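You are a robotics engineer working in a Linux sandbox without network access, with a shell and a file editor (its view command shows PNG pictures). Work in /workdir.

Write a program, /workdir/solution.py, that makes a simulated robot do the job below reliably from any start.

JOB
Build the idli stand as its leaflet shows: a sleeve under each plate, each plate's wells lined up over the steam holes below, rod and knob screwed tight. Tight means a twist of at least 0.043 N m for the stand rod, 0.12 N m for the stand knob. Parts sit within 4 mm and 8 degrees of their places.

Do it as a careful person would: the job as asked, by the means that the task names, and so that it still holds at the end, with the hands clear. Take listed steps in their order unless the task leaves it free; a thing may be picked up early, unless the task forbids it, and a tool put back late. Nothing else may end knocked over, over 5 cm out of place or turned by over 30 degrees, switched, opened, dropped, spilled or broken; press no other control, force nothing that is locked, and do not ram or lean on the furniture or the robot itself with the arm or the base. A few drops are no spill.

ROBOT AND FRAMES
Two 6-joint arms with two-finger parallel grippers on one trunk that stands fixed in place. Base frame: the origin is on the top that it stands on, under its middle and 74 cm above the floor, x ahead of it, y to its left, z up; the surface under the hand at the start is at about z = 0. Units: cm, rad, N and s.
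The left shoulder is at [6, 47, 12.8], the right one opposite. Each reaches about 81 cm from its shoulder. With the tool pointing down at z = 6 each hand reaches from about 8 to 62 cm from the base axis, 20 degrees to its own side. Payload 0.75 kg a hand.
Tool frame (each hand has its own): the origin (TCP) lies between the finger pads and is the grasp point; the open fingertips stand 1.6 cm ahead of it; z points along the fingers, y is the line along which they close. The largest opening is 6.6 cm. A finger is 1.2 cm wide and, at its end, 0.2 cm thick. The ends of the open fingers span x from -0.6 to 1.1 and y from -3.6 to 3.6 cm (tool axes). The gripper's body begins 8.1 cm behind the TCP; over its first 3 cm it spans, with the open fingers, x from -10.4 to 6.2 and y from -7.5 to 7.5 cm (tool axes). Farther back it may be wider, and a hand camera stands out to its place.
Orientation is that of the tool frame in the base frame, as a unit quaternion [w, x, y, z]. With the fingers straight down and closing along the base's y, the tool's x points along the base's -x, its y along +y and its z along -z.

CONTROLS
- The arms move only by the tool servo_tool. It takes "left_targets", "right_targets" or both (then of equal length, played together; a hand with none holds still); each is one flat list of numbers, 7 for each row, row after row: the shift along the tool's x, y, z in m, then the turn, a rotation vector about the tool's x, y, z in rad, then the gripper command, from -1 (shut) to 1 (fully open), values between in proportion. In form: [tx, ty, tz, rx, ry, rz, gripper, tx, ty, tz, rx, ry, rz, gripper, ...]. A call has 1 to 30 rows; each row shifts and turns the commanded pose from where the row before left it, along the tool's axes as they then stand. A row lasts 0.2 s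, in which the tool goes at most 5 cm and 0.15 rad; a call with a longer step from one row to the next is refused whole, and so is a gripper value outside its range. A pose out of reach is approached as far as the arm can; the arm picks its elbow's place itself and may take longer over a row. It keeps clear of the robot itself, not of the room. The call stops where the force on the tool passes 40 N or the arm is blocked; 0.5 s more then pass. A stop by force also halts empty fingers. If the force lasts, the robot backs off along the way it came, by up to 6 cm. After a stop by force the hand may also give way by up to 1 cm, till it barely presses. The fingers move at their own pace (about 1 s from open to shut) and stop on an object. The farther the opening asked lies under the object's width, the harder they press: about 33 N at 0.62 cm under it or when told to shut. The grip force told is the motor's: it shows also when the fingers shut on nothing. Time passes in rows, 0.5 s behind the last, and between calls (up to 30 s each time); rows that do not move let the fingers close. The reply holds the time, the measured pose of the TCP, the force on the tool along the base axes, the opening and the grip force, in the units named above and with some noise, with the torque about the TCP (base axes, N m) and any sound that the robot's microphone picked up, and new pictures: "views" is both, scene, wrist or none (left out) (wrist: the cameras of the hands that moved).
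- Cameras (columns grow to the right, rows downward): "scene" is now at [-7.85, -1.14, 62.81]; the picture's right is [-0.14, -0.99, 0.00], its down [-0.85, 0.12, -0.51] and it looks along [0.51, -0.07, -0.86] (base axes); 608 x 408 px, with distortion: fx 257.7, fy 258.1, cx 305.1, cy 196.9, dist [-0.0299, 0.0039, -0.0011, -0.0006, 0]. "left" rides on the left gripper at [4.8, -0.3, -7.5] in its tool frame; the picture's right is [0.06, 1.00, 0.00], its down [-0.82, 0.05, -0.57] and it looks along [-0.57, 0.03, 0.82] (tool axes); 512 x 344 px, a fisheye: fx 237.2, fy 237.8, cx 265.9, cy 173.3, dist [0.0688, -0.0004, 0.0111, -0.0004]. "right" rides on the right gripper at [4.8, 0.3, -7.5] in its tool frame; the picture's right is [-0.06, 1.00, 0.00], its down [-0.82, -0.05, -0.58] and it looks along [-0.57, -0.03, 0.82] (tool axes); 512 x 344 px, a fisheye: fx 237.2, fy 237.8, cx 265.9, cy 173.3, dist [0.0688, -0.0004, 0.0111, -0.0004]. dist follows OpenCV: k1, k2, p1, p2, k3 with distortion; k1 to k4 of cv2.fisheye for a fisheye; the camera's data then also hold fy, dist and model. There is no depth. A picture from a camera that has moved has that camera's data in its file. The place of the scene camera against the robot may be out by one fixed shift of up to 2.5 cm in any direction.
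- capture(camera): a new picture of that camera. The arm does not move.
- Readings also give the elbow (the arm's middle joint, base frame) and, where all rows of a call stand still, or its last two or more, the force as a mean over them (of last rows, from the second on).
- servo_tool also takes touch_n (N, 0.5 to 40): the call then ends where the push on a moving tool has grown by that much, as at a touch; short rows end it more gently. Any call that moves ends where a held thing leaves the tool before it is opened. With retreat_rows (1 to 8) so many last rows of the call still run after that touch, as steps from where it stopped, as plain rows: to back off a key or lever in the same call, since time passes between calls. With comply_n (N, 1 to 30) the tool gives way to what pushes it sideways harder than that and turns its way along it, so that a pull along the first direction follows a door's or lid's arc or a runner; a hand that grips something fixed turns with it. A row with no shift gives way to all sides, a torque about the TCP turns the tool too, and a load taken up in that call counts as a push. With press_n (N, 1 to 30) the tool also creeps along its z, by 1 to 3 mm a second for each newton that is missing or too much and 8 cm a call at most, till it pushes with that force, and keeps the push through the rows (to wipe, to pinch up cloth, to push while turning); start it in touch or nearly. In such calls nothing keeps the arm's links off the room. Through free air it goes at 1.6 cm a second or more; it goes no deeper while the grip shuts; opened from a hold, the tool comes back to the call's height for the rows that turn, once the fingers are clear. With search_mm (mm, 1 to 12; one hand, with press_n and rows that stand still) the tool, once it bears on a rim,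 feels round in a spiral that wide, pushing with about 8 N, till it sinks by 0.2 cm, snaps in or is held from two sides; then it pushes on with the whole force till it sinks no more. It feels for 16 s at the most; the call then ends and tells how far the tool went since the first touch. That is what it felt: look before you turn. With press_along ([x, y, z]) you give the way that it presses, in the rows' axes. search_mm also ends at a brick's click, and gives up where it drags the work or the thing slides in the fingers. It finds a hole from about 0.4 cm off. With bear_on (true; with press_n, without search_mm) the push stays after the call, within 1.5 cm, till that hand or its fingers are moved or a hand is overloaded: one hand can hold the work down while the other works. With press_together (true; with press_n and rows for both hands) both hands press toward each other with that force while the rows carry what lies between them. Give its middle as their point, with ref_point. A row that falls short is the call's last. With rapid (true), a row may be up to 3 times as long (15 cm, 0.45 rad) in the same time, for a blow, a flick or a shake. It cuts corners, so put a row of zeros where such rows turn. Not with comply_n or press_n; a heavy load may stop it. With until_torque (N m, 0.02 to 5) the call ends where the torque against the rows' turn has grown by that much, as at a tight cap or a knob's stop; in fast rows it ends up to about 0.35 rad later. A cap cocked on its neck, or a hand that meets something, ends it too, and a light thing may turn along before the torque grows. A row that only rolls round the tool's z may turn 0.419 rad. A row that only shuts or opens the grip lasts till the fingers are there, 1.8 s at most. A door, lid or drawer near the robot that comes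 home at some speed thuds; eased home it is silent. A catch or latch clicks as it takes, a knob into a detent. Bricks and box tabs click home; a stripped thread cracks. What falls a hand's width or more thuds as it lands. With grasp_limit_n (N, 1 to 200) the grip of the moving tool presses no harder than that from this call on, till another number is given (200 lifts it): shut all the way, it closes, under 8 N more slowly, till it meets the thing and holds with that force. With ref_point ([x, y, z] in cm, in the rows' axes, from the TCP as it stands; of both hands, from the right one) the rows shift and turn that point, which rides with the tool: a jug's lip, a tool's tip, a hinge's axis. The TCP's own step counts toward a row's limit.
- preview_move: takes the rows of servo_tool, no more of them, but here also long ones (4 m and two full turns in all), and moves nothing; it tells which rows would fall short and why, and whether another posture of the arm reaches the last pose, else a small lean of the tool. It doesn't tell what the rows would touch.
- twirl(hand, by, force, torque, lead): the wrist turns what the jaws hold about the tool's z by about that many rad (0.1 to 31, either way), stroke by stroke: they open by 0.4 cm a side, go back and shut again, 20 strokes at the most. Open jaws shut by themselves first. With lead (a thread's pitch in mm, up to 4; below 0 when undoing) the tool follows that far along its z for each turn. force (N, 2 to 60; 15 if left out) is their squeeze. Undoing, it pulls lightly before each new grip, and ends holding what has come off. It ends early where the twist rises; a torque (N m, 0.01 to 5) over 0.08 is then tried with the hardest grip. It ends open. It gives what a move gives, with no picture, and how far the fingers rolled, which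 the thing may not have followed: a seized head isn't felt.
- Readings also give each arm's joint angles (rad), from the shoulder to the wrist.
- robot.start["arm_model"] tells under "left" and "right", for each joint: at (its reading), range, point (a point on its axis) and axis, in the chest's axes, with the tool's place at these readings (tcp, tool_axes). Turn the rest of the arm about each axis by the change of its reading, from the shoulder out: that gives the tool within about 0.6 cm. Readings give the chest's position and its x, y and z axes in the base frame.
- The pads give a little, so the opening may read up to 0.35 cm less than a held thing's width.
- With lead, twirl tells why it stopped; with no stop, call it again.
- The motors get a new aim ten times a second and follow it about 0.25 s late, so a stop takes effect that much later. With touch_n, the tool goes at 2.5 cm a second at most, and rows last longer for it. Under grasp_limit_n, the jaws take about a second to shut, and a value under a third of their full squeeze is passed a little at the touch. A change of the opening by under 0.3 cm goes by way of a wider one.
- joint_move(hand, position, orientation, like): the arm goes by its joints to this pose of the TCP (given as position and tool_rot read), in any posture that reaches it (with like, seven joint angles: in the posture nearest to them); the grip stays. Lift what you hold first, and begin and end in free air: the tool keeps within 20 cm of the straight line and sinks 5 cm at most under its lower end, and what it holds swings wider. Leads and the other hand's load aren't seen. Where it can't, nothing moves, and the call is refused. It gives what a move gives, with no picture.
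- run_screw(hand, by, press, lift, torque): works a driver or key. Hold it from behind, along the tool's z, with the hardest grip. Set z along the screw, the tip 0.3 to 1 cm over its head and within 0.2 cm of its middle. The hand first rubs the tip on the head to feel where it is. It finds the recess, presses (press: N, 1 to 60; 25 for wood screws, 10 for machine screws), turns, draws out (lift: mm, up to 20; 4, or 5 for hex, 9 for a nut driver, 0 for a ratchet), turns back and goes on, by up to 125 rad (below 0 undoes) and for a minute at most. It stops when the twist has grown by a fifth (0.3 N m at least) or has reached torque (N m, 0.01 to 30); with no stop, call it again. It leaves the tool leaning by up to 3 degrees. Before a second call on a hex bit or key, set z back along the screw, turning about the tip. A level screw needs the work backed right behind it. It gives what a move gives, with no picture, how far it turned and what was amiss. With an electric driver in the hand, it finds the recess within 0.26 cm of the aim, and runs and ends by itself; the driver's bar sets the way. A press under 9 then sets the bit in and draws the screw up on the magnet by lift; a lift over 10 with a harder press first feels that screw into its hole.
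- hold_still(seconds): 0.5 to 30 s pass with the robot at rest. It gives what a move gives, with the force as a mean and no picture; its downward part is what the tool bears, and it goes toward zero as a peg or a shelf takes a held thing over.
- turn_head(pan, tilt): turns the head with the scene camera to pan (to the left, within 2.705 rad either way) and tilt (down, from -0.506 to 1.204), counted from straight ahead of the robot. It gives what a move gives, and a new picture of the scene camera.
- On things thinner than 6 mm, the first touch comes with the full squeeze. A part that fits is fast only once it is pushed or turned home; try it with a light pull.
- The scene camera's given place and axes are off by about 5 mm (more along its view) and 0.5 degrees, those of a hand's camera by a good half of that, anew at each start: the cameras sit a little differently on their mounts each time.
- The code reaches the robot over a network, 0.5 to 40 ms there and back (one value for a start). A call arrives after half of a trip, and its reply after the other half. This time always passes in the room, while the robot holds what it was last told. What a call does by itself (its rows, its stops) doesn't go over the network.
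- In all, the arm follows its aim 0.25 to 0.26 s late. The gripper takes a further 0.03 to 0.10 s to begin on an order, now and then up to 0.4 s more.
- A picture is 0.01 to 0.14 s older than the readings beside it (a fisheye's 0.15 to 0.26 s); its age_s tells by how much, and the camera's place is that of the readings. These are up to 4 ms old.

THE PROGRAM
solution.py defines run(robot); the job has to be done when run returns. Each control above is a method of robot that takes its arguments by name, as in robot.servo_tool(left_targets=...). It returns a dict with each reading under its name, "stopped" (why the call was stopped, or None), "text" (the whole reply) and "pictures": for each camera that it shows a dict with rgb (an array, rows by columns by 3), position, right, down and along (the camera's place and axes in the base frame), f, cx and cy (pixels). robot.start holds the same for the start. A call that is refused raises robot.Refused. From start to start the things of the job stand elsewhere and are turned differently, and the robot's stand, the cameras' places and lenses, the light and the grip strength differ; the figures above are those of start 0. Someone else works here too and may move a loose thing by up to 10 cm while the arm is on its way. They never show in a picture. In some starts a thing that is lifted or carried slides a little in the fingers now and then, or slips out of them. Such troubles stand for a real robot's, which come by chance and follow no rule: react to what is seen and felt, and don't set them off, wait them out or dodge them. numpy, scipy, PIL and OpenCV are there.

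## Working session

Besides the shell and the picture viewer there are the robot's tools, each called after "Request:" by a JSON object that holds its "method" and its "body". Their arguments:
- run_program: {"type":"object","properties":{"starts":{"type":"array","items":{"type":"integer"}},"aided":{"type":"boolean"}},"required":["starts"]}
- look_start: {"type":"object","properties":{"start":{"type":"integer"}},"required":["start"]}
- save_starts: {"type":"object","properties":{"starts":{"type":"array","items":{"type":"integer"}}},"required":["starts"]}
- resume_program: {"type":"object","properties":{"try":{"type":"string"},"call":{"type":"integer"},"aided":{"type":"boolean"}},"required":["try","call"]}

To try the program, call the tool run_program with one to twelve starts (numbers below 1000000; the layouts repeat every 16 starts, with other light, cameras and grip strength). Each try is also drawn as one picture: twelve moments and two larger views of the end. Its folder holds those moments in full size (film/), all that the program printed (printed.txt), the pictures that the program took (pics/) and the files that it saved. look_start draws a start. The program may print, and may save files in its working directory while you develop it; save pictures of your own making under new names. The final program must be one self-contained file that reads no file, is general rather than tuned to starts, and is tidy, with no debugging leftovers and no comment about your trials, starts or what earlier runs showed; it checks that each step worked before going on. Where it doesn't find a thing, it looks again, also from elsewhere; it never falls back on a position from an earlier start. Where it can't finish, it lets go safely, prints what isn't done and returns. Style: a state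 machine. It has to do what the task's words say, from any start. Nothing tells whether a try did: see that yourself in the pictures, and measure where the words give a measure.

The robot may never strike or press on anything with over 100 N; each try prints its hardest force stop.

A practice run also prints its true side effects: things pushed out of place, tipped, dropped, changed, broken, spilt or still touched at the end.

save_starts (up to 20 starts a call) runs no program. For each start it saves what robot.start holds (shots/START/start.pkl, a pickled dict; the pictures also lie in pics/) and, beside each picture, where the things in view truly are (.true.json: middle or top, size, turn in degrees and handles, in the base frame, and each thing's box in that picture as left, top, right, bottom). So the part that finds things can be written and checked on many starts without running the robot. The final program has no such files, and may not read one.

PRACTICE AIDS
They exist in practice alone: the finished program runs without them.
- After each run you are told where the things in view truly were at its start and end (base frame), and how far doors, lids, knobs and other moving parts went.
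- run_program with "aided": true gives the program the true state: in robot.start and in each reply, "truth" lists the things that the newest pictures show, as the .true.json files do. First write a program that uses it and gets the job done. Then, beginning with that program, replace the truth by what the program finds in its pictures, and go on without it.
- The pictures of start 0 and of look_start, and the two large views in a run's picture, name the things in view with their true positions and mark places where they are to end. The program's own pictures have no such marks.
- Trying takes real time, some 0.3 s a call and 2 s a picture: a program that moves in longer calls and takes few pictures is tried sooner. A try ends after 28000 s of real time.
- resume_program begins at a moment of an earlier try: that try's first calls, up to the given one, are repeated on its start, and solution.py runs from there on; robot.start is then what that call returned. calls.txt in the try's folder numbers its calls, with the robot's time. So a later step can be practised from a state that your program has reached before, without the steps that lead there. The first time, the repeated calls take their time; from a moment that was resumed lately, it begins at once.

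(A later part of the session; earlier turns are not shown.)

```bash
cd /workdir && cat src/42_things.py src/45_finding.py
```

```text
# A solid is an upright box whose sides are pushed out by a radius, and which is hollow within a
# wall: middle (3), half size (3), radius, thickness of the wall.

def cylinder(radius, low, high, x=0.0, y=0.0):
    return [x, y, (low + high) / 2, 0, 0, (high - low) / 2, radius, 99]


def box(low, high):
    return [*(np.add(low, high) / 2), *(np.subtract(high, low) / 2), 0, 99]


def dish(radius, floor, rim, wall):
    return [cylinder(radius, 0, rim)[:-1] + [wall], cylinder(radius, 0, floor)]


def surface(solid):
    """Points whose hull is the solid."""
    core = np.array(list(itertools.product(np.linspace(-1, 1, 7), repeat=3))) * solid[3:6]
    ring = solid[6] * level(np.arange(16 if solid[6] else 1) * np.pi / 8)
    return (np.unique(core, axis=0)[:, None] + ring + solid[:3]).reshape(-1, 3)


BODIES = {
    "plate": dish(PLATE_RADIUS, PLATE_FLOOR, PLATE_HEIGHT, PLATE_WALL),
    "sleeve": [cylinder(SLEEVE_RADIUS, 0, SLEEVE_HEIGHT)],
    "knob": [cylinder(KNOB_RADIUS, 0, KNOB_HEIGHT)],
    "foot": dish(FOOT_RADIUS, FOOT_FLOOR, FOOT_RIM, FOOT_WALL) + [cylinder(BOSS_RADIUS, 0, BOSS_TOP)],
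    "rod": [cylinder(ROD_RADIUS, 0, ROD_LENGTH)],
    "holder": [box(BOARD * (-1, -1, 0), BOARD), cylinder(SOCKET_RADIUS, 0, SOCKET_TOP, *SOCKET[:2])]
              + [cylinder(PEG_RADIUS, 0, PEG_TOP, *peg) for peg in PEGS],
    "leaflet": [box((0, -LEAFLET_WIDTH / 2, 0), (6, LEAFLET_WIDTH / 2, LEAFLET_LENGTH))],
    "wall": [box((0, -200, -20), (40, 200, 200))],
    "mast": [cylinder(5.1, 0, 3.4), cylinder(4.4, 0, 6.5), cylinder(3.6, 0, 11)],
    "pole": [cylinder(3.2, 10 * i, 10 * i + 10, 0.8 - 1.6 * i) for i in range(1, 7)],
    "turning hand": [cylinder(9, 26, 30), cylinder(13, 29, 46)],
    "pedestal": [cylinder(11, 0, 7), cylinder(7, 0, 19)],
}


@dataclass(eq=False)
class Thing:
    kind: str
    pose: np.ndarray
    failures: int = 0        # tries to take it
    examined: bool = False   # whether its pose is known from a close look

    @property
    def body(self):
        return np.array(BODIES[self.kind])

    @property
    def place(self):
        return self.pose[:3, 3]

    @property
    def middle(self):
        return carry(self.pose, self.body[0, :3])

    @property
    def radius(self):
        return self.body[0, 6]

    @property
    def small(self):
        return self.kind in ("sleeve", "knob")

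    @property
    def lying(self):
        return abs(self.pose[2, 2]) < 0.7

    @property
    def depth(self):
        """How far below its middle it rests."""
        return self.radius if self.lying else self.body[0, 5]

    @property
    def frame(self):
        """A frame in its middle, with z out of its upper side and, if it is lying, x along its axis."""
        axis = self.pose[:3, 2]
        ahead, up = (axis, unit(Z - axis[2] * axis)) if self.lying else (self.pose[:3, 0], np.sign(axis[2]) * axis)
        up = up if up[2] < np.cos(2.5 * DEG) else Z
        left = unit(np.cross(up, ahead))
        return pose(self.middle, np.array([np.cross(left, up), left, up]).T)

    @property
    def askew(self):
        return self.frame[2, 2] < 1


class Solids:
    """The bodies of some things."""

    def __init__(self, things):
        solids = [(inverse(thing.pose @ pose(solid[:3])), solid[3:]) for thing in things for solid in thing.body]
        self.frames, self.sizes = (np.array(column, np.float32) for column in zip(*solids))

    def offsets(self, points):
        """How far points lie beside each solid, and how far above its middle."""
        local = np.asarray(points, np.float32) @ self.frames[:, :3, :3].transpose(2, 1, 0).reshape(3, -1)
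        x, y, z = np.moveaxis(local.reshape(*local.shape[:-1], 3, -1) + self.frames[:, :3, 3].T, -2, 0)
        half_x, half_y, _, radius, wall = self.sizes.T
        out = np.hypot(np.maximum(abs(x) - half_x, 0), np.maximum(abs(y) - half_y, 0)) - radius
        return np.maximum(out, -out - wall), z

    def gaps(self, points):
        """How far points are from the nearest solid."""
        flat, z = self.offsets(points)
        high = abs(z) - self.sizes[:, 2]
        return (np.hypot(np.maximum(flat, 0), np.maximum(high, 0)) + np.minimum(np.maximum(flat, high), 0)).min(-1)

    def tops(self, points):
        """The places on the table or on the solids that lie straight over or under some points."""
        flat, z = self.offsets(points * (X + Y))
        return points * (X + Y) + np.where(flat <= 0, self.sizes[:, 2] - z, 0).max(-1)[..., None] * Z


# ------------------------------------------------------------------------------ finding things

def summed(values, weights):
    return cv2.filter2D(values.astype(np.float32), -1, weights.astype(np.float32), borderType=cv2.BORDER_CONSTANT)


def likeness(picture, known, template, mask):
    """Normalised correlation of a template, centred on each point, over the known points only."""
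    picture = (picture - picture[known].mean()) * known
    count = np.maximum(summed(known, mask), 1)
    mean, level_of = summed(picture, mask) / count, summed(known, template * mask) / count
    joint = summed(picture, template * mask) / count - mean * level_of
    spread = np.maximum(summed(picture ** 2, mask) / count - mean ** 2, 0) + 100
    own = np.maximum(summed(known, template ** 2 * mask) / count - level_of ** 2, 0) + 0.01
    return joint / np.sqrt(spread * own) * np.minimum(1, count / mask.sum() / 0.7)


def peaks(score, least, spacing, most):
    """Rows and columns of the highest points of a map that lie some pixels apart."""
    score = score.astype(np.float32)
    for _ in range(most):
        row, column = np.unravel_index(score.argmax(), score.shape)
        if score[row, column] < least:
            return
        yield row, column
        cv2.circle(score, (int(column), int(row)), int(spacing), -1.0, -1)


def grid_over(area, step):
    return np.arange(area[0], area[1], step), np.arange(area[2], area[3], step)


def grid_points(area, step):
    return np.stack(np.meshgrid(*grid_over(area, step), 0.0, indexing="ij"), -1)[:, :, 0]


def plate_spots(view, area, height=0.0, least=0.55):
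    """Rough poses of the plates that lie at a height within an area (x from, x to, y from, y to)."""
    step = 0.4
    xs, ys = grid_over(area, step)
    picture, known = view.plan(view.smooth[..., 0], xs, ys, height + PLATE_FLOOR)
    if known.sum() < 500:
        return []
    u, v = np.meshgrid(*[np.arange(-20, 21) * step] * 2, indexing="ij")
    yaws, maps = np.arange(0, WELL_STEP, 10 * DEG), []
    for yaw in yaws:
        wells = np.min([np.hypot(u - w[0], v - w[1]) for w in WELLS @ about(2, yaw).T], 0) < WELL_RADIUS
        template = np.maximum(wells, 0.25 * (np.hypot(u, v) < PLATE_RADIUS))
        maps.append(likeness(picture, known, template, np.hypot(u, v) < 7.6))
    return [standing(xs[row], ys[column], height, yaws[np.argmax([m[row, column] for m in maps])])
            for row, column in peaks(np.max(maps, 0), least, 9 / step, 8)]


def find_plates(view, area, rough=False, height=0.0):
    slack = [4 * DEG, 4 * DEG, 8 * DEG, 1, 1, 1.5] if rough else [DEG, DEG, 8 * DEG, 1, 1, 0.3]
    fits = [match(view, plate_outline, guess, slack, (8, 5, 3, 2, 1.5, 1.5)) for guess in plate_spots(view, area, height)]
    return [fit for fit in fits if fit.quality > 0.6 and fit.shown > 0.5]


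def around(place, reach):
    return place[0] - reach, place[0] + reach, place[1] - reach, place[1] + reach


def grey_spots(view, area, radius, height, least):
    """Places where a grey disc of this radius seems to lie at this height, with colour round it."""
    step = radius / 5
    xs, ys = grid_over(area, step)
    grey, known = view.plan(view.grey, xs, ys, height)
    beyond = [(line - eye) * height / (view.eye[2] - height) + line for line, eye in zip((xs, ys), view.eye)]
    known &= np.outer(*[(far > line[0] + 1) & (far < line[-1] - 1) for far, line in zip(beyond, (xs, ys))])
    off = np.hypot(*np.meshgrid(*[np.arange(-9, 10) / 5] * 2))
    means = []
    for mask in (off < 0.95, (off > 1.25) & (off < 1.8)):
        count = summed(known, mask)
        means.append(summed(grey * known, mask) / np.maximum(count, 0.6 * mask.sum()))
    score = np.where(known & (count > 0.3 * mask.sum()), means[0] - means[1], 0)
    return [np.array([xs[row], ys[column], height]) for row, column in peaks(score, least, 10, 20)]


def find_foot(view, area):
    fits = [seek(view, foot_outline, standing(*place[:2]), upright_within(0.7, 0.2))
            for place in grey_spots(view, area, FOOT_RADIUS, FOOT_RIM, 0.5)]
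    return max((fit for fit in fits if fit.quality > 0.45 and fit.shown > 0.5),
               key=lambda fit: fit.quality, default=None)


def may_rest(holder, place, floor, doubt):
    """Whether a small part at this place can rest on the table (floor 0) or else on the board."""
    beyond = (abs(carry(inverse(holder.pose), place)[:2]) - BOARD[:2]).max() if holder else np.inf
    return beyond < doubt if floor else beyond > SLEEVE_RADIUS - doubt


def laid(kind, yaw):
    """The pose of a part that lies on its side at the origin."""
    _, _, middle, *_, radius, _ = BODIES[kind][0]
    return standing(0, 0, radius, yaw) @ pose(-middle * X, about(1, np.pi / 2))


# The usual ways in which small parts rest: kind, radius and height of its grey spot, and its poses.
RESTS = [("sleeve", SLEEVE_RADIUS, SLEEVE_HEIGHT, [np.eye(4)]), ("knob", 1.8, 2.2, [np.eye(4)]),
         ("sleeve", 1.5, 1.3, laid("sleeve", AZIMUTHS[:12:2]))]
# All the ways in which they may rest after a fall.
TUMBLES = {"sleeve": [np.eye(4), *laid("sleeve", AZIMUTHS[:12])],
           "knob": [np.eye(4), end_over_end(KNOB_HEIGHT), *laid("knob", AZIMUTHS)]}


def appearance(view, part):
    """The view and the shape by which a part is matched.  The sides of a lying sleeve mirror the table."""
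    return (view.whitened(), sleeve_side) if part.kind == "sleeve" and part.lying else (view, OUTLINES[part.kind])


def refit(view, part, shift):
    """Matches a part up to about so far from where it is thought to be.  Returns a mark up to 1
    and the part as it is found."""
    (view, shape), own = appearance(view, part), inverse(part.frame) @ part.pose
    yaw = {"plate": 3, "rod": 2.5 * shift}.get(part.kind, 10 if part.lying else 0.3) * DEG
    tilt = (3 if part.askew else 0.3) * DEG
    slack = [0.1 * DEG if part.lying else tilt, tilt, yaw, shift, shift, 0.5 if part.askew else 0.15]
    fit = seek(view, mounted(shape, own), part.frame, slack, 0.6)
    found = Thing(part.kind, fit.pose @ own)
    if shape is sleeve_side:
        eye = carry(inverse(found.pose), view.eye)
        return 0.72 * scores(view, shape(eye), found.pose, max(1.5, 60 / norm(eye))), found
    return fit.quality * min(fit.shown + (0.2 if part.small else 0.6), 1), found


def find_small_parts(view, area, others, holder):
    """The sleeves and knobs that rest in a usual way between the other things."""
    clear, rated, found = view.without(others), [], []
    for kind, radius, height, poses in RESTS:
        for spot, floor in itertools.product(grey_spots(clear, area, radius, height, 0.3), (0, BOARD[2])):
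            place = spot + (view.eye - spot) * floor / (view.eye[2] - height)
            for rest in poses if may_rest(holder, place, floor, 0.9) else ():
                guess = Thing(kind, standing(*place[:2], floor) @ rest)
                mark, part = refit(clear if guess.lying else view, guess, 0.4)
                face = carry(part.frame, 0.65 * level(AZIMUTHS[::3]) + (height - part.depth) * Z)
                mark *= min(sample(view.grey, view.project(face)).mean() + 0.4, 1)
                rated.append((mark - 0.2 * (not may_rest(holder, part.middle, floor, 0.35)), part))
    for mark, part in sorted(rated, key=lambda entry: -entry[0]):
        sight = part.middle - view.eye
        if mark > 0.55 and all(norm(np.cross(sight, unit(other.middle - view.eye))) > 1.9 for other in found):
            found.append(part)
    return found


def settled(rod, supports):
    """A lying rod as it must rest on what is under it."""
    yaw, along = heading(rod.pose[:, 2]), np.linspace(-0.5, 0.5, 130) * ROD_LENGTH
    slopes = np.linspace(-0.4, 0.4, 161)
    heights = (supports.tops(rod.middle + np.outer(along, level(yaw)))[:, 2] - np.outer(slopes, along)).max(1)
    best = (heights + 0.01 * abs(slopes)).argmin()
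    return Thing("rod", standing(*rod.middle[:2], heights[best], yaw)
                 @ pose(axes=about(1, -np.arctan(slopes[best]))) @ laid("rod", 0))


def fallen_near(view, guess, reach, supports):
    """The likeliest ways in which a part like the guess may have come to rest near it."""
    if guess.kind == "rod":
        return [settled(refit(view, settled(guess, supports), 0.8)[1], supports)]
    if guess.kind == "plate":
        spots = plate_spots(view, around(guess.middle, 14), guess.place[2] + 0.6, 0.4)
        return [Thing("plate", seek(view, plate_outline, spot, [9 * DEG, 9 * DEG, 6 * DEG, 0.7, 0.7, 0.9]).pose)
                for spot in spots if apart(spot[:3, 3], guess.middle) < 7]
    places, rated = supports.tops(grid_points(around(guess.middle, reach), 0.25)).reshape(-1, 3), []
    for kind, rests in TUMBLES.items():
        for rest in rests:
            frames = shifted(rest, places)
            seen, shape = appearance(view, Thing(kind, rest))
            marks = scores(seen, shape(carry(inverse(shifted(rest, guess.place)), view.eye)), frames, 2.2)
            rated.append((marks.max(), Thing(kind, frames[marks.argmax()])))
    return [part for _, part in sorted(rated, key=lambda entry: -entry[0])[:6]]


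def find_fallen(views, guess, reach, supports):
    """The part near a guess that agrees best with two pictures, if it agrees well."""
    rated = [(0.5, None)]
    for first, second in itertools.permutations(views, 2):
        for part in fallen_near(first, guess, reach, supports):
            mark, part = refit(first, part, 0.25)
            rated.append(((mark + refit(second, part, 0.25)[0]) / 2, part))
    return max(rated, key=lambda entry: entry[0])[1]


def newcomers(view, before, area, supports, kind):
    """Rough guesses at a part of this kind, where a picture has turned grey since an earlier one."""
    places = supports.tops(grid_points(area, 0.4))
    new = sample((norm(view.smooth - before, axis=-1) > 30) * view.grey * view.free, view.project(places + Z))
    length, yaws = (ROD_LENGTH, np.arange(0, 180, 2) * DEG) if kind == "rod" else (0, [0])
    offsets, maps = grid_points((-11.2, 11.3, -11.2, 11.3), 0.4), []
    for yaw in yaws:
        along, across, _ = np.moveaxis(offsets @ about(2, yaw), -1, 0)
        mask = np.hypot(np.maximum(abs(along) - length / 2, 0), across) < BODIES[kind][0][6]
        maps.append(summed(new, mask / mask.sum()))
    rests = [laid(kind, yaw) if length else np.eye(4) for yaw in yaws]
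    return [Thing(kind, shifted(rests[np.argmax([m[peak] for m in maps])], places[peak]))
            for peak in peaks(np.max(maps, 0), 0.12, 12, 3)]


def find_fingers(picture, arm):
    """The pose of the tool in its camera."""
    view, outline = View(picture), finger_outline(arm.opening)
    view.pose = CAMERA_MOUNT[arm.side]
    guesses = pose(list(itertools.product(np.linspace(-0.8, 0.8, 11), repeat=3)))
    return match(view, lambda eye: outline, guesses[scores(view, outline, guesses, 2).argmax()], [0.005] * 3 + [0.5] * 3)


def find_holder(view, area):
    xs, ys = grid_over(area, 0.4)
    wood, known = view.plan(view.wood, xs, ys, BOARD[2])
    count, labels, stats, _ = cv2.connectedComponentsWithStats(((wood > 0.5) & known).astype(np.uint8))
    if count < 2 or stats[1:, cv2.CC_STAT_AREA].max() * 0.4 ** 2 < 2 * BOARD.prod():
        return None
    rows, columns = np.nonzero(labels == 1 + stats[1:, cv2.CC_STAT_AREA].argmax())
    points = np.stack([xs[rows], ys[columns]], 1)
    yaw = heading(np.linalg.eigh(np.cov(points.T))[1][:, 1])
    fit = match(view, board_outline, standing(*points.mean(0), 0, yaw), [0.1 * DEG, 0.1 * DEG, 5 * DEG, 1, 1, 0.1])
    ends = [fit.pose @ standing(0, 0, 0, spin) for spin in (0, np.pi)]
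    sockets = [end @ pose(SOCKET) for end in ends]
    marks = [scores(view, socket_outline(carry(inverse(socket), view.eye)), socket) for socket in sockets]
    return Thing("holder", ends[int(np.argmax(marks))]) if fit.quality > 0.4 else None


def find_leaflet(view, area):
    xs, ys = grid_over(area, 1.0)
    guesses = standing(xs[:, None, None], ys[:, None], 0, np.arange(-12, 13, 3) * DEG).reshape(-1, 4, 4)
    guess = guesses[scores(view, leaflet_outline(X)[::2], guesses, 2.5).argmax()]
    fit = match(view, leaflet_outline, guess, [0.1 * DEG, 1 * DEG, 3 * DEG, 1, 1, 0.1])
    return Thing("leaflet", fit.pose @ pose(axes=about(1, LEAFLET_LEAN))) if fit.quality > 0.4 else None


def find_table(view):
    """The area that the table takes up."""
    xs, ys = grid_over((-15, 100, -100, 100), 0.5)
    blue, known = view.plan(view.blue, xs, ys, 0.0)
    top = cv2.morphologyEx(((blue > 0.5) & known).astype(np.uint8), cv2.MORPH_OPEN, np.ones((5, 5))) > 0
    rows, columns = xs[top.sum(1) > 30], ys[top.sum(0) > 30]
    return (rows.min() + 2, rows.max(), columns.min(), columns.max()) if len(rows) and len(columns) else None
```

```bash
cd /workdir && cat src/65_plans.py src/70_bench.py
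```

```text
# -------------------------------------------------------------------------------------- plans

PAD, PINCH, TIP = np.array([[0.3, 0, 0.3], [-0.1, 0, 1.65], [1.0, 0, 1.6]])   # points of the fingers
SIGHT = unit(np.array([0, -0.25, 1]))                                        # a ray that clears them


@dataclass
class Handling:
    """How a kind of part is taken and fitted."""
    opening: float           # of the fingers as they come
    width: float             # what they read as they hold it
    release: float           # their opening as they let go
    height: object           # of the grip on the part, or one for each tilt
    tilts: tuple             # of the tool in degrees, the best first
    rim: float = 0.0         # radius of the wall by which it is pinched, if it is
    mouth: float = 0.0       # height of the lower end of its hole
    entered: float = 0.5     # how far the rod must be in that hole to be sure of it
    falls: tuple = (0.0,)    # how far above its seat it may be let go


HANDLING = {
    "rod": Handling(4.0, 0.7, 3.5, (14, 13.7, 13.2, 13, 11), (12, 16, 20, 24, 29)),
    "sleeve": Handling(4.2, 1.95, 3.6, 1.9, (35, 45, 25, 55, 10), falls=(0.8, 1.6, 2.4, 3.2, 4, 4.8, 5.6, 6.4, 7.2, 8)),
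    "knob": Handling(5.0, 2.7, 4.6, 2.45, (30, 20, 40, 55, 5), entered=0.35),
    "plate": Handling(2.0, 0.0, 1.6, 1.55, (30, 20, 40), PLATE_RADIUS - PLATE_WALL / 2, 1.2),
    "foot": Handling(2.0, 0.0, 1.6, 0.45, (35, 25, 45), FOOT_RADIUS - FOOT_WALL / 2),
}
# The grips on a lying part: azimuths from its axis, tilts, and the place on its axis.  The first
# will do to fit it, the others only to put it elsewhere.
ALONG, ACROSS = ((0, np.pi), (-25, -15, -35, 0, 35, 45)), ((np.pi / 2, -np.pi / 2), (0, 25, 45, 55))
LYING_GRIPS = {"sleeve": [(*ALONG, 1.4), (*ACROSS, 1.4)], "knob": [(*ALONG, 2.3), (*ACROSS, 1.6)],
               "rod": [((0,), (-25, -35, -15), 4.5), (*ALONG, 10.5), (*ALONG, 6.0), (*ALONG, 15.0)]}


def grip_width(kind, hold):
    """What the fingers read as they hold a part, by its sides or by its ends."""
    return HANDLING[kind].width if abs(hold[1, 2]) < 0.7 else 2 * BODIES[kind][0][5] - 0.2


def pointing(azimuths, tilts):
    """Tool poses, by azimuth and tilt, whose fingers lean from straight down toward the azimuth."""
    return pose(axes=about(2, np.asarray(azimuths)[..., None]) @ about(1, -np.array(tilts) * DEG) @ DOWN)


def placed(tools, point, place):
    """The tool poses shifted so that a point of the tool lies at a place."""
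    return shifted(tools, place - carry(tools, point))


def backed_off(tools):
    """From where the camera looks at what the fingers are to take."""
    return raised(tools @ pose(-6 * Z), 2)


def grips(part, any_way):
    """The tool poses in which a part can be held, and a cost for each.  The rim of a plate has
    twelve flats, and pinched in the middle of one it does not swing."""
    way, found = HANDLING[part.kind], []
    families = [(AZIMUTHS[1::2] if part.kind == "plate" else AZIMUTHS, way.tilts, way.height)]
    for azimuths, tilts, height in LYING_GRIPS[part.kind][:4 if any_way else 1] if part.lying else families:
        tools, place = pointing(azimuths, tilts), carry(inverse(part.frame) @ part.pose, np.multiply.outer(height, Z))
        if way.rim:
            tools = np.array([placed(tools, PINCH + side * way.rim * Y, place) for side in (-1, 1)])
            tools = raised(tools, place[2] - carry(tools, TIP)[..., 2])
        else:
            tools = placed(tools, PAD, place)
            lowest = np.minimum(carry(tools, TIP), carry(tools, PINCH))[..., 2] + part.depth
            lack = np.maximum(min(0.5 * part.radius - 0.1, 0.5) - lowest, 0)
            tools = shifted(tools, tools[..., :3, 2] * (lack / tools[..., 2, 2])[..., None])
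        liking = np.broadcast_to(0.6 * np.arange(len(tilts)) ** 1.5 + 0.5 * len(found), tools.shape[:-2])
        found.append((part.frame @ tools.reshape(-1, 4, 4), liking.ravel()))
    return [np.concatenate(column) for column in zip(*found)]


def same_grip(part, grip):
    """The grip on a part, as it lies now, that is most like an earlier one."""
    tools, _ = grips(part, any_way=True)
    return tools[norm(nudge_of(inverse(grip) @ tools) * [30, 30, 30, 1, 1, 1], axis=1).argmin()]


def grip_costs(arm, part, things, any_way=False):
    """The grips on a part that an arm can look at, take and lift it from, the best first, and
    their costs.  After a failure chance has a say, so that it is not repeated."""
    tools, cost = grips(part, any_way)
    room = Room(arm, [thing for thing in things if thing is not part], HANDLING[part.kind].opening)
    stages = np.array([tools, raised(tools, 3), raised(tools, 7), backed_off(tools)])
    cost = cost + room.cost(stages, -0.2 if any_way else 0.3).max(0) + room.detour(tools)
    cost += 3 * ~room.sees(stages[-1], part.middle[None], 3)
    cost += min(part.failures, 2) * np.random.default_rng(part.failures).random(len(cost))
    order = cost.argsort()[:min(np.isfinite(cost).sum(), 60)]
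    return tools[order], cost[order]


def ways_up(part, holds):
    """The holds, and for a sleeve that was found lying also the same holds with its ends swapped."""
    return np.array([holds, holds @ end_over_end(SLEEVE_HEIGHT)] if part.kind == "sleeve" and part.lying else [holds])


def free_rests(arm, part, grip, things):
    """Poses on the open table, the best first, in which an arm can put down a part that it holds
    in this grip.  A part that stands on its head is laid on its side."""
    flips = (np.pi / 2, -np.pi / 2) if part.pose[2, 2] < -0.7 else (0,)
    own = inverse(part.frame) @ pose(part.middle, turn(np.outer(flips, grip[:3, 1]))) @ shifted(part.pose, -part.middle)
    spots = grid_points((10, 45, -40, 41), 5) + Thing(part.kind, own[0]).depth * Z
    rests = (pose(spots.reshape(-1, 1, 1, 3), about(2, AZIMUTHS[::2, None])) @ own).reshape(-1, 4, 4)
    room, balls = Room(arm, things, HANDLING[part.kind].release), np.array(PART_BALLS[part.kind])
    gap = room.gaps(carry(rests, balls[:, :3])).min(-1)
    rests, gap = rests[gap > 3], gap[gap > 3]
    tools = rests @ inverse(part.pose) @ grip
    cost = room.cost(np.array([tools, raised(tools, 7)])).max(0) + 20 / gap + 0.05 * norm(rests[:, :3, 3] - part.place, axis=1)
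    return rests[cost.argsort()[:min(np.isfinite(cost).sum(), 16)]]


def fit_costs(arm, kind, holds, seats, entry, things):
    """For each hold on a part and each of its possible seats: the cost of bringing it there from
    the height at which it enters, and how far above the seat it has to be let go."""
    way = HANDLING[kind]
    above = entry - seats[0, 2, 3]
    heights = np.unique([*np.minimum(way.falls, max(above, way.falls[0])), above / 2, above, above + 3.5])[::-1]
    heights = heights[heights >= way.falls[0]]
    tools = raised(seats[:, None] @ inverse(holds)[:, None, None], heights)
    costs = Room(arm, things, way.release).cost(tools, 0.3)
    passed = np.isfinite(costs).cumprod(-1).astype(bool)
    fall = np.where(passed, heights, np.inf).min(-1)
    cost = np.where(passed, costs, 0).sum(-1) / np.maximum(passed.sum(-1), 1) + 0.6 * np.minimum(fall, 99)
    return np.where(fall <= min(way.falls[-1], max(above, way.falls[0])), cost, np.inf), fall


def vantages(arm, things, points, distance, tilts, size, least=1.5):
    """Tool poses from which an arm's camera looks at the first of these points, and their costs."""
    room, turned = Room(arm, things, arm.span, arm.load), pointing(AZIMUTHS, tilts)
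    tools = np.array([placed(turned, carry(arm.model.mount, (distance + 3 * step) * SIGHT), points[0])
                      for step in range(3)])
    cost = room.cost(tools, least) + room.detour(tools) + 0.5 * np.arange(len(tilts)) + np.arange(3)[:, None, None]
    return tools.reshape(-1, 4, 4), np.where(room.sees(tools, points, size), cost, np.inf).ravel()


def viewpoints(arm, things, tool, points, size):
    """Poses near a tool pose, and turned much like it, from which the camera sees the points, and their costs."""
    room, steps = Room(arm, things, arm.opening if arm.load else arm.span, arm.load), np.arange(-14, 15, 2)
    moves = np.array(list(itertools.product(steps, steps, (-2, 1, 4), (0, -20, 20, -40, 40))))
    tools = pose(tool[:3, 3] + moves[:, :3], about(2, moves[:, 3] * DEG) @ tool[:3, :3])
    shown = room.sees(tools, points, size)
    tools, moves = tools[shown], moves[shown]
    rays = carry(tools, arm.model.mount[:3, 3]) - points[0]
    return tools, (room.cost(tools, 1.3) + 0.2 * norm(moves[:, :3], axis=1) + 0.06 * abs(moves[:, 3])
                   + 0.3 * norm(rays, axis=1) + 8 * np.maximum(unit(rays)[:, 2] - 0.65, 0))


def cheapest(choices, cost, what):
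    if not np.isfinite(cost).any():
        raise Trouble(f"there is no way to {what}")
    return choices[np.argmin(cost)]


def sides(arm, tools, cost, point):
    """Up to four tool poses that look at a point from different sides, the best two first."""
    rays = unit(carry(tools, arm.model.mount[:3, 3]) - point)
    narrow = 5 / np.sqrt(np.maximum(1 - (rays @ rays.T) ** 2, 1e-9))
    total = cost[:, None] + cost + narrow
    if not (total < 100).any():
        raise Trouble("there is no way to look from two sides")
    order = sorted(np.unravel_index(total.argmin(), total.shape),
                   key=lambda index: sweep(arm.joints, arm.model.joints_for(tools[index])))
    for _ in range(2):
        price = cost + narrow[order].max(0)
        order += [price.argmin()] if price.min() < 100 else []
    return tools[order]


def intersect(guess, *fits):
    """The point that agrees best with a guess and with two matches, and by how much it misses
    their rays.  A match is surest to the side and vague along its ray."""
    points = [fit.pose[:3, 3] for fit in fits]
    rays = [unit(point - fit.view.eye) for point, fit in zip(points, fits)]
    weights = [np.diag([1.0, 1.0, 4.0])]
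    for ray in rays:
        aside = unit(np.cross(ray, Z))
        axes = np.array([aside / 0.04, np.cross(aside, ray) / 0.08, ray / 0.6])
        weights.append(axes.T @ axes)
    best = np.linalg.solve(sum(weights), sum(weight @ point for weight, point in zip(weights, [guess, *points])))
    miss = max(norm(np.cross(best - point, ray)) for point, ray in zip(points, rays))
    return best, miss if norm(np.cross(*rays)) > 0.25 else np.inf


def pinpoint(guess, fits, what):
    """The place of a shape from matches in pictures, which are taken till two of them agree."""
    good = []
    for count, fit in enumerate(itertools.islice(fits, 4)):
        if fit.quality > 0.45 and fit.shown > 0.5:
            place, miss = min((intersect(guess, earlier, fit) for earlier in good),
                              key=lambda crossing: crossing[1], default=(guess, np.inf))
            if miss < 0.03 + 0.05 * count:
                return place
            good.append(fit)
        elif count and not good:
            break
    raise Trouble(f"{what} is not where it was")


# --------------------------------------------------------------------------- what lies where

# The parts in the order in which they go on the foot, and the heights at which they come to rest.
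ORDER = ["rod"] + ["sleeve", "plate"] * 6 + ["knob"]
SEATS = [1.2] + [low + 3.1 * storey for storey in range(6) for low in (BOSS_TOP, 3.4)] + [21.2]
SCREWED_IN = 0.6             # how far rod and knob sink as they are screwed tight


def are_twins(one, other):
    """Whether two findings must be one and the same part."""
    alike = one.small and other.small or one.kind == other.kind
    return alike and (one.kind == "rod" or apart(one.middle, other.middle) < one.radius + other.radius - 0.3)


class Bench:
    """What is known of the things on the table."""

    def __init__(self):
        self.area = self.holder = self.leaflet = self.foot = None
        self.fittings = [Thing("mast", np.eye(4))] + [Thing("pedestal", standing(*at[:2])) for at in SHOULDER.values()]
        self.bounds = [Thing("pole", np.eye(4))]
        self.loose, self.stack = [], []
        self.rod_in_holder = True

    @property
    def things(self):
        return self.bounds + self.solids

    @property
    def solids(self):
        known = [self.holder, self.leaflet, self.foot]
        return self.fittings + [thing for thing in known if thing] + self.loose + self.stack

    @property
    def plates(self):
        return [part for part in self.stack if part.kind == "plate"]

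    @property
    def rod_top(self):
        return carry(self.stack[0].pose, ROD_LENGTH * Z)

    def besides(self, *left_out):
        return [thing for thing in self.solids if thing not in left_out]

    def supports(self, below=np.inf):
        """The bodies on which a fallen part may rest, as far as they begin below a height."""
        return Solids([thing for thing in self.besides(self.leaflet, *self.stack[:1])
                       if thing.place[2] < below and not thing.small and thing.kind != "rod"])

    def enter(self, part):
        """Notes a part that has been examined, in the stead of what was thought to be there."""
        twins = [old for old in self.loose if are_twins(old, part)]
        part.examined, part.failures = True, max([0] + [old.failures for old in twins if old.kind == part.kind])
        self.loose = [old for old in self.loose if old not in twins] + [part]

    def move_stand(self, place):
        for thing in [self.foot] + self.stack:
            thing.pose[:2, 3] = place[:2]

    def frame(self, view):
        """Finds the table and the walls round it."""
        self.area = find_table(view)
        if not self.area:
            raise Trouble("the table is not in sight")
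        _, back, right, left = self.area
        self.bounds[1:] = [Thing("wall", standing(back, 0)), Thing("wall", standing(0, right, 0, -np.pi / 2)),
                           Thing("wall", standing(0, max(left, 62), 0, np.pi / 2))]

    def survey(self, view):
        """Brings all up to date from a picture of the whole table."""
        if len(self.plates) < 2:
            self.holder = find_holder(view, self.area) or self.holder
        if self.holder and not self.leaflet:
            x, y, _ = self.holder.place
            self.leaflet = find_leaflet(view, (x - 6, x + 18, y - 16, y + 16))
        self.take_in(view, self.area)

    def on_table(self, area):
        return np.clip(area, np.repeat(self.area[::2], 2), np.repeat(self.area[1::2], 2))

    def take_in(self, view, area):
        """Brings the stand and the loose parts up to date from a picture of an area."""
        self.follow_stack(view)
        self.holder = self.holder or find_holder(view, area)
        fixed = self.besides(*self.fittings, *self.loose, *([] if self.plates else [self.foot, *self.stack]))
        found = [Thing("plate", fit.pose) for fit in find_plates(view.without(fixed), area)]
        if self.rod_in_holder and self.holder:
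            found.append(Thing("rod", self.holder.pose @ pose(SOCKET + BOARD[2] * Z)))
        if not self.plates:
            self.follow_foot(view.without(self.fittings + fixed + found), area)
        others = self.besides(self.holder, *self.loose) + found
        found += find_small_parts(view, area, others, self.holder)
        clear, kept = view.without(others), []
        for old in self.loose:
            twins = [new for new in found if are_twins(old, new)]
            for twin in twins:
                twin.failures = old.failures * (twin.kind == old.kind)
            pixels = view.project(old.middle + 0.6 * old.radius * level(AZIMUTHS[::3]) + 0.8 * old.depth * Z)
            bare = old.kind != "rod" and clear.shows(pixels).all() and sample(view.grey, pixels).mean() < 0.2
            if old.examined or not twins and not bare:
                found, kept = [new for new in found if new not in twins], kept + [old]
        self.loose = found + kept

    def follow_foot(self, view, area):
        fit = find_foot(view, area)
        if fit and not self.foot:
            self.foot = Thing("foot", standing(*fit.pose[:2, 3]))
        elif fit and apart(fit.pose[:3, 3], self.foot.place) > 0.6:
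            self.move_stand(fit.pose[:3, 3])

    def follow_stack(self, view):
        if self.plates:
            top = self.plates[-1]
            fits = find_plates(view, around(top.place, 20), height=top.place[2])
            fit = min((fit for fit in fits if abs(fit.pose[2, 3] - top.place[2]) < 0.8),
                      key=lambda fit: apart(fit.pose[:3, 3], top.place), default=None)
            if fit and apart(fit.pose[:3, 3], top.place) > 0.8:
                self.move_stand(fit.pose[:3, 3])
                top.pose = standing(*top.place, heading(fit.pose[:, 0]))
```

```bash
cd /workdir && cat src/75_skills.py src/60_arm.py
```

```text
# ------------------------------------------------------------------------------------- skills

PARKING = {side: placed(pointing(0, [0])[0], 0 * Z, (31, 0.94 * at[1], 29)) for side, at in SHOULDER.items()}
STUB_POINTS = np.array([[0, 0, -0.3], [0, 0, 0.6], [0, 0, -1.8], [0.7, 0, -0.5], [-0.7, 0, -0.5],
                        [0, 0.7, -0.5], [0, -0.7, -0.5]])
PITCH, STROKE = 0.1, 5.4     # of the threads; the angle through which the wrist turns in one go


class Hand:
    """What one arm and its camera do among the things of the bench."""

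    def __init__(self, arm, bench):
        self.arm, self.bench = arm, bench

    def go(self, tool, margin=2.5):
        self.arm.travel(tool, self.bench.things, margin)

    def park(self, margin=2.5):
        if not self.arm.load:
            self.arm.span = FULL_OPENING
        self.go(PARKING[self.arm.side], margin)

    def withdraw(self, distance):
        """Draws the fingers back along their length, as far as the arm can."""
        tools = self.arm.tool @ pose(np.multiply.outer([-1, -0.7, -0.4], distance * Z))
        for tool in tools[within_range(self.arm.model.joints_for(tools))][:1]:
            self.arm.slide(tool, 10)

    def let_go(self, kind):
        self.arm.load = None
        self.arm.set_opening(HANDLING[kind].release)
        self.withdraw(9 if kind == "rod" else 6)

    @property
    def held(self):
        """The load with its pose on the bench."""
        return Thing(self.arm.load.kind, self.arm.tool @ self.arm.load.pose)

    def look(self, exact=False):
        """Takes a picture and measures the load in it; returns it with the load left out."""
        arm, load = self.arm, self.arm.load
        view = arm.view(exact)
        if not load:
            return view
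        if abs(arm.opening - grip_width(load.kind, load.pose)) > 0.45:
            arm.load = None
            raise Trouble(f"the {load.kind} is not in the fingers")
        {"plate": self.measure_plate, "rod": self.measure_rod}.get(load.kind, self.measure_load)(view)
        return view.without([self.held])

    def measure_load(self, view):
        arm, load = self.arm, self.arm.load
        slack = [DEG, 3 * DEG, DEG, 0.25, 0.05, 0.03 if load.kind == "rod" else 0.25]
        shape = tip_outline if load.kind == "rod" else OUTLINES[load.kind]
        fit = seek(view, mounted(shape, load.pose), arm.tool, slack, 0.5)
        if fit.quality > 0.3:
            load.pose = inverse(arm.tool) @ fit.pose @ load.pose

    def measure_rod(self, view):
        """The shaft tells how the rod leans, and a closer match where its tip is."""
        self.measure_load(view)
        rod = self.held
        fit = seek_thin(view, lambda eye: tip_outline(eye, 1.5), rod.pose, 0.4, 1.8)
        if fit.quality > 0.6:
            self.arm.load.pose[:3, 3] = carry(inverse(self.arm.tool), view.on_level(fit.pose[:3, 3], rod.place[2]))

    def measure_plate(self, view):
        """A plate swings and droops about the pinch, which is too thin to tell whether it is there."""
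        arm, load = self.arm, self.arm.load
        pinch = carry(inverse(load.pose), PINCH)
        turns = [DEG * (swung * Z + droop * unit(np.cross(Z, pinch)))
                 for swung in np.arange(-21, 22, 1.5) for droop in np.arange(-9, 10, 3)]
        holds = load.pose @ pose(pinch, turn(turns)) @ pose(-pinch)
        hold = holds[scores(view, plate_outline(carry(inverse(self.held.pose), view.eye)), arm.tool @ holds, 3).argmax()]
        fit = seek(view, mounted(plate_outline, hold), arm.tool, [2 * DEG, 3 * DEG, 2 * DEG, 0.3, 0.2, 0.3])
        if fit.quality > 0.5:
            load.pose = inverse(arm.tool) @ fit.pose @ hold
            return
        pixels = view.project(carry(self.held.pose, circle(PLATE_FLOOR * Z, WELL_OFFSET, 24, EITHER)[:, :3]))
        if (sample(view.blue, pixels) * view.shows(pixels)).mean() > 0.15:
            arm.load = None
        raise Trouble("the plate is not where it should be in the fingers")

    def views_of(self, points, distance, tilts, size):
        """Pictures of some points, each from a new side."""
        tools, cost = vantages(self.arm, self.bench.things, points, distance, tilts, size)
        while np.isfinite(cost).any():
            tool = tools[cost.argmin()]
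            self.go(tool)
            yield self.look(exact=True)
            cost = np.where(norm(tools[:, :3, 1] - tool[:3, 1], axis=1) < 0.7, np.inf, cost)

    def views_near(self, tool, place, size):
        """Pictures of a small thing from several sides, with the tool turned as it will be at work."""
        points = place + size * STUB_POINTS
        for viewpoint in sides(self.arm, *viewpoints(self.arm, self.bench.things, tool, points, 1.5 * size), place):
            self.go(viewpoint)
            yield self.look(exact=True)

    def find_stub(self, tool, top, shaft=2.5):
        """Measures the top of the rod, below which so much of its shaft is bare."""
        fits = (seek_thin(view, lambda eye: stub_outline(eye, shaft), pose(top)) for view in self.views_near(tool, top, 1))
        return pinpoint(top, fits, "the top of the rod")

    def find_rod_top(self, tool):
        """Measures the top of the rod that stands in the foot, and so the place of the stand."""
        bench = self.bench
        below = bench.stack[-1] if len(bench.stack) > 1 else bench.foot
        top = self.find_stub(tool, bench.rod_top, np.clip(bench.rod_top[2] - STUB_LENGTH - below.place[2] - 2.9, 0, 2.5))
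        bench.move_stand(top)
        return top

    def find_hole(self):
        """Measures the tip of the rod in the fingers and the hole of the foot in one picture."""
        view = self.look(exact=True)
        fit = seek(view, foot_outline, self.bench.foot.pose, upright_within(0.5, 0.3))
        if fit.quality < 0.45:
            raise Trouble("the foot is not where it was")
        fit = seek(view, boss_outline, fit.pose, upright_within(0.1, 0.05))
        self.bench.move_stand(view.on_level(carry(fit.pose, BOSS_TOP * Z), BOSS_TOP))

    def find_knob(self, knob):
        """Measures the knob that sits on the rod, and so the place of the stand."""
        views = self.views_near(self.upright_over(knob.place + 7 * Z), knob.middle + 0.8 * Z, 1.5)
        fits = (seek(view, knob_outline, knob.pose, upright_within(0.45, 0.3)) for view in views)
        place = pinpoint(knob.place, fits, "the knob")
        self.bench.move_stand(place)
        return place

    def find_seated(self, part):
        """Matches the part that was last put on the stand; looks from up to three sides."""
        if part.kind == "plate":
            views = self.views_of(part.place + np.array([PLATE_FLOOR * Z, *WELLS]), 19, (12, 25, 0), 4)
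        else:
            views = self.views_of(part.place + np.outer([2.4, 0.5], Z), 15, (25, 38, 12), 3)
        for view in itertools.islice(views, 3):
            if part.kind == "plate":
                fits = find_plates(view.without(self.bench.stack[:1]), around(part.place, 9), height=part.place[2])
            else:
                fits = [seek(view, OUTLINES[part.kind], part.pose, upright_within(0.3, 0.3))]
            for fit in fits:
                if fit.quality > 0.33 and norm(fit.pose[:3, 3] - part.place) < (1.2 if part.kind == "plate" else 0.7):
                    return fit
        return None

    def inspect(self, part, near):
        """Finds a part anew in a picture, from near by or from farther off."""
        mark, found = refit(self.look(exact=near).without(self.bench.stack[:1]), part, 0.3 if near else 0.6)
        if mark < 0.38:
            raise Trouble(f"the {part.kind} is not where it was")
        part.pose = found.pose

    def take_hold(self, part, grip):
        """Looks at a part, comes down round it and shuts the fingers on it."""
        arm, way = self.arm, HANDLING[part.kind]
        arm.span = way.opening
        if part.kind == "rod" and not part.lying:
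            top = carry(part.pose, ROD_LENGTH * Z)
            part.pose = shifted(part.pose, self.find_stub(raised(grip, 9), top) - top)
            self.go(backed_off(same_grip(part, grip)))
            arm.slide(raised(same_grip(part, grip), 2.5), 10)
        else:
            self.go(backed_off(grip))
            self.inspect(part, near=False)
            arm.slide(raised(same_grip(part, grip), 3), 10)
            self.inspect(part, near=True)
        grip = same_grip(part, grip)
        arm.home_in(grip, PAD, 0.25)
        hold = inverse(arm.tool) @ part.pose
        hold[1, 3] = (inverse(grip) @ part.pose)[1, 3]
        self.shut_on(part.kind, hold)
        return hold

    def upright_over(self, place):
        """The tool pose, with the wrist's last joint half way, that points straight down at a place."""
        return placed(pointing(heading(place - SHOULDER[self.arm.side]), [0])[..., 0, :, :], 0 * Z, place)

    def straddle(self, place):
        """Comes straight down till the open fingers stand round a screw."""
        self.go(self.upright_over(place + 4 * Z))
        self.arm.home_in(self.upright_over(place), 0 * Z, 0.1, (2.3, 1, 0))
        self.arm.rest()

    def wind_back(self, kind, place):
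        """Opens the fingers round a screw and turns the wrist back for a new stroke."""
        arm = self.arm
        arm.set_opening(HANDLING[kind].width + 1.2, then=rolling(-STROKE / 2 - arm.joints[5]))
        off = arm.tool[:3, 3] - place
        if not -SCREWED_IN - 0.4 < off[2] < 0.5 or norm(off[:2]) > 0.3:
            arm.home_in(shifted(arm.tool, -off), 0 * Z, 0.15)
            arm.rest()

    def shut_on(self, kind, hold=DOWN, force=200, then=np.zeros((0, 6))):
        self.arm.set_opening(0, force, then)
        if abs(self.arm.opening - grip_width(kind, hold)) > 0.45:
            raise Trouble(f"the fingers did not close on the {kind}")

    def run_in(self, kind, place, depth, force):
        """Turns a screw in by so much, with a grip so light that it slips if the screw seats."""
        advance = PITCH * STROKE / (2 * np.pi)
        for _ in range(round(depth / advance)):
            self.wind_back(kind, place)
            self.shut_on(kind, force=force, then=rolling(STROKE, advance))

    def tighten(self, kind, place, torque, rate):
        """Turns a screw with the hardest grip till it resists with this torque three times running."""
        for _ in range(4):
            self.wind_back(kind, place)
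            self.shut_on(kind)
            if all(self.arm.run_rows(rolling(angle, rate=rate), until_torque=torque) for angle in (3.2, 0.6, 0.6)):
                return
        raise Trouble(f"the {kind} does not get tight")

    def leave_screw(self, kind):
        self.arm.set_opening(HANDLING[kind].release, then=rolling(-self.arm.joints[5]))
        self.withdraw(5)

    def back_away(self):
        """Gets clear of whatever the hand or its load may touch."""
        arm = self.arm
        if arm.load:
            arm.slide(raised(arm.tool, 3))
        elif Room(arm, self.bench.things, arm.opening).clearance(arm.joints) < 1.5:
            arm.set_opening(min(arm.opening + 1.6, FULL_OPENING))
            self.withdraw(6)


# --------------------------------------------------------------------------------------- arms

class Rig:
    """The robot with its latest readings."""

    def __init__(self, robot):
        self.robot, self.reading = robot, robot.start
        self.calibration = Calibration()
        self.arms = [Arm(self, side) for side in SHOULDER]

    def call(self, control, **arguments):
        try:
            reply = getattr(self.robot, control)(**arguments)
        except self.robot.Refused as refusal:
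            raise Trouble(f"{control} was refused: {refusal}") from refusal
        if "left_position" in reply:
            self.reading = reply
        return reply

    def scene_view(self):
        view = View(self.call("capture", camera="scene")["pictures"]["scene"])
        view.pose = self.calibration.scene_pose(view.told)
        return view


class Arm:
    """Moves one arm.  A path is a list of joint readings that the arm is to pass."""

    PLAY, PLAY_PER_TORQUE = np.array([3, 2, 2, 3, 4, 3]) * 1e-3, 2.2e-3

    def __init__(self, rig, side):
        self.rig, self.side = rig, side
        self.aim = self.told            # the commanded pose, seen from the shoulder
        self.bias = np.zeros(6)         # lead of the command over a joint that friction does not hold
        self.span = FULL_OPENING        # the commanded opening
        self.load = None                # what the fingers hold, posed in the tool's frame

    def read(self, name):
        return self.rig.reading[f"{self.side}_{name}"]

    @property
    def other(self):
        return next(arm for arm in self.rig.arms if arm is not self)

    @property
    def told(self):
        return pose(self.read("position") - SHOULDER[self.side],
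                    Rotation.from_quat(np.roll(self.read("tool_rot"), -1)).as_matrix())

    @property
    def joints(self):
        return solve_chain(self.told)

    @property
    def model(self):
        return self.rig.calibration.models[self.side]

    @property
    def tool(self):
        return self.model.tool(self.joints)

    @property
    def opening(self):
        return self.read("grip_width")

    def run_rows(self, steps, **options):
        """Runs nudges of the commanded pose, one to a row; tells whether the torque stopped them."""
        grip = np.full((len(steps), 1), 2 * self.span / FULL_OPENING - 1)
        rows = np.hstack([steps[:, 3:] / 100, steps[:, :3], grip])
        for first in range(0, len(rows), 30):
            targets = {f"{self.side}_targets": rows[first:first + 30].ravel().tolist()}
            reply = self.rig.call("servo_tool", **targets, **options)
            stop = reply["stopped"] or next((key for key in reply if "out of reach" in key), None)
            if stop:
                self.aim, self.bias = self.told, np.zeros(6)
                if "until_torque" in options and "torque" in stop:
                    return True
                if "left the tool" in stop:
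                    self.load = None
                raise Trouble(f"the {self.side} arm stopped: {stop}")
            for step in steps[first:first + 30]:
                self.aim = self.aim @ nudge(step)
        return False

    def view(self, exact):
        """Takes a picture with the arm's camera; for an exact one the arm first comes to rest."""
        if exact:
            self.run_rows(np.zeros((1, 6)), views="wrist")
        reply = self.rig.reading if exact else self.rig.call("capture", camera=self.side)
        view = View(reply["pictures"][self.side])
        view.arm, view.joints = self.side, self.joints
        view.pose = self.model.camera(view.joints)
        for hull in finger_hulls(self.opening):
            view.cover(carry(inverse(self.model.mount), hull))
        return view

    def set_opening(self, span, force=200, then=np.zeros((0, 6))):
        self.span = span
        self.run_rows(np.vstack([np.zeros(6), then]), grasp_limit_n=force)

    def rest(self):
        """Takes the lead off the command, so that no other joint creeps while the wrist rolls."""
        self.run_rows(np.array(split(nudge_of(inverse(self.aim) @ chain(self.joints + self.bias)[2]))))

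    def follow(self, path, speed, free=True):
        """Runs along a path at so many cm a second and eases into its end.  Friction makes each
        joint trail its command, so the command leads by as much; moves in free air teach the rest."""
        path = np.vstack([self.joints, path])
        fine = np.vstack([np.linspace(a, b, 12, endpoint=False) for a, b in zip(path, path[1:])] + [path[-1]])
        tools = chain(fine)[2]
        steps = nudge_of(inverse(tools[:-1]) @ tools[1:])
        cost = np.max([norm(steps[:, 3:], axis=1) / (0.2 * speed), abs(np.diff(fine, axis=0)).max(1) / 0.2,
                       norm(steps[:, :3], axis=1) / min(0.13, 0.012 * speed)], 0)
        spent = np.r_[0, np.cumsum(cost + 1e-9)]
        pace = np.ones(int(spent[-1] + 2.1))
        pace[-2:] = 0.65, 0.25
        marks = np.r_[0, np.cumsum(pace) / pace.sum() * spent[-1]]
        rows = np.stack([np.interp(marks, spent, column) for column in fine.T], 1)
        lead = np.sign(np.diff(rows, axis=0)) * (self.PLAY + self.PLAY_PER_TORQUE * abs(weight_on(rows[1:])))
        moving, commanded = np.ptp(rows, axis=0) > 0.0005, solve_chain(self.aim)
        aims = chain(np.where(moving | np.isnan(commanded), rows[1:] + self.bias + lead, commanded))[2]
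        steps = nudge_of(inverse(np.concatenate([[self.aim], aims[:-1]])) @ aims)
        self.run_rows(np.vstack([split(step) for step in steps]))
        if free:
            self.bias = self.bias + 0.6 * np.clip(path[-1] - self.joints, -0.02, 0.02) * moving

    def slide(self, goal, speed=8.0, free=True):
        """Goes along a straight line to a true pose."""
        start = self.tool
        way = turn_of(goal[:3, :3] @ start[:3, :3].T)
        count = int(max(norm(goal[:3, 3] - start[:3, 3]) / 1.5, norm(way) / 0.1)) + 1
        share = np.linspace(0, 1, count + 1)[1:, None]
        path = self.model.joints_for(pose(start[:3, 3] + share * (goal[:3, 3] - start[:3, 3]),
                                          turn(share * way) @ start[:3, :3]))
        if np.isnan(path).any():
            raise Trouble("a pose is out of reach")
        self.follow(path, speed, free)

    def home_in(self, goal, point, tolerance, heights=(1.1, 0)):
        """Comes down over a pose in short steps, and again while a point of the tool ends beside its place."""
        for _ in range(4):
            for height in heights:
                self.slide(raised(goal, height), 6)
            if apart(carry(self.tool, point), carry(goal, point)) < tolerance:
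                return
            heights, tolerance = (2.3, 1.0, 0), 1.25 * tolerance

    def travel(self, goal, things, margin=2.5):
        """Goes round the things to a true pose."""
        joints = self.model.joints_for(goal)
        if np.isnan(joints).any():
            raise Trouble("a pose is out of reach")
        if sweep(self.joints, joints) > 1:
            room = Room(self, things, max(self.span, self.opening), self.load)
            for posture in room.route(joints, margin):
                self.follow([posture], 23)


def rolling(angle, advance=0.0, rate=0.41):
    """Nudges that turn the tool about its z, by so many rad a row."""
    count = int(abs(angle) / rate) + 1
    return np.tile(np.r_[0, 0, angle, 0, 0, advance] / count, (count, 1))


def split(step):
    """A nudge as so many equal ones as the robot's limits for a row call for."""
    parts = int(max(norm(step[:3]) / 0.145, norm(step[3:]) / 4.8)) + 1
    return [np.r_[step[:3], turn(-step[:3] * part / parts) @ step[3:]] / parts for part in range(parts)]
```

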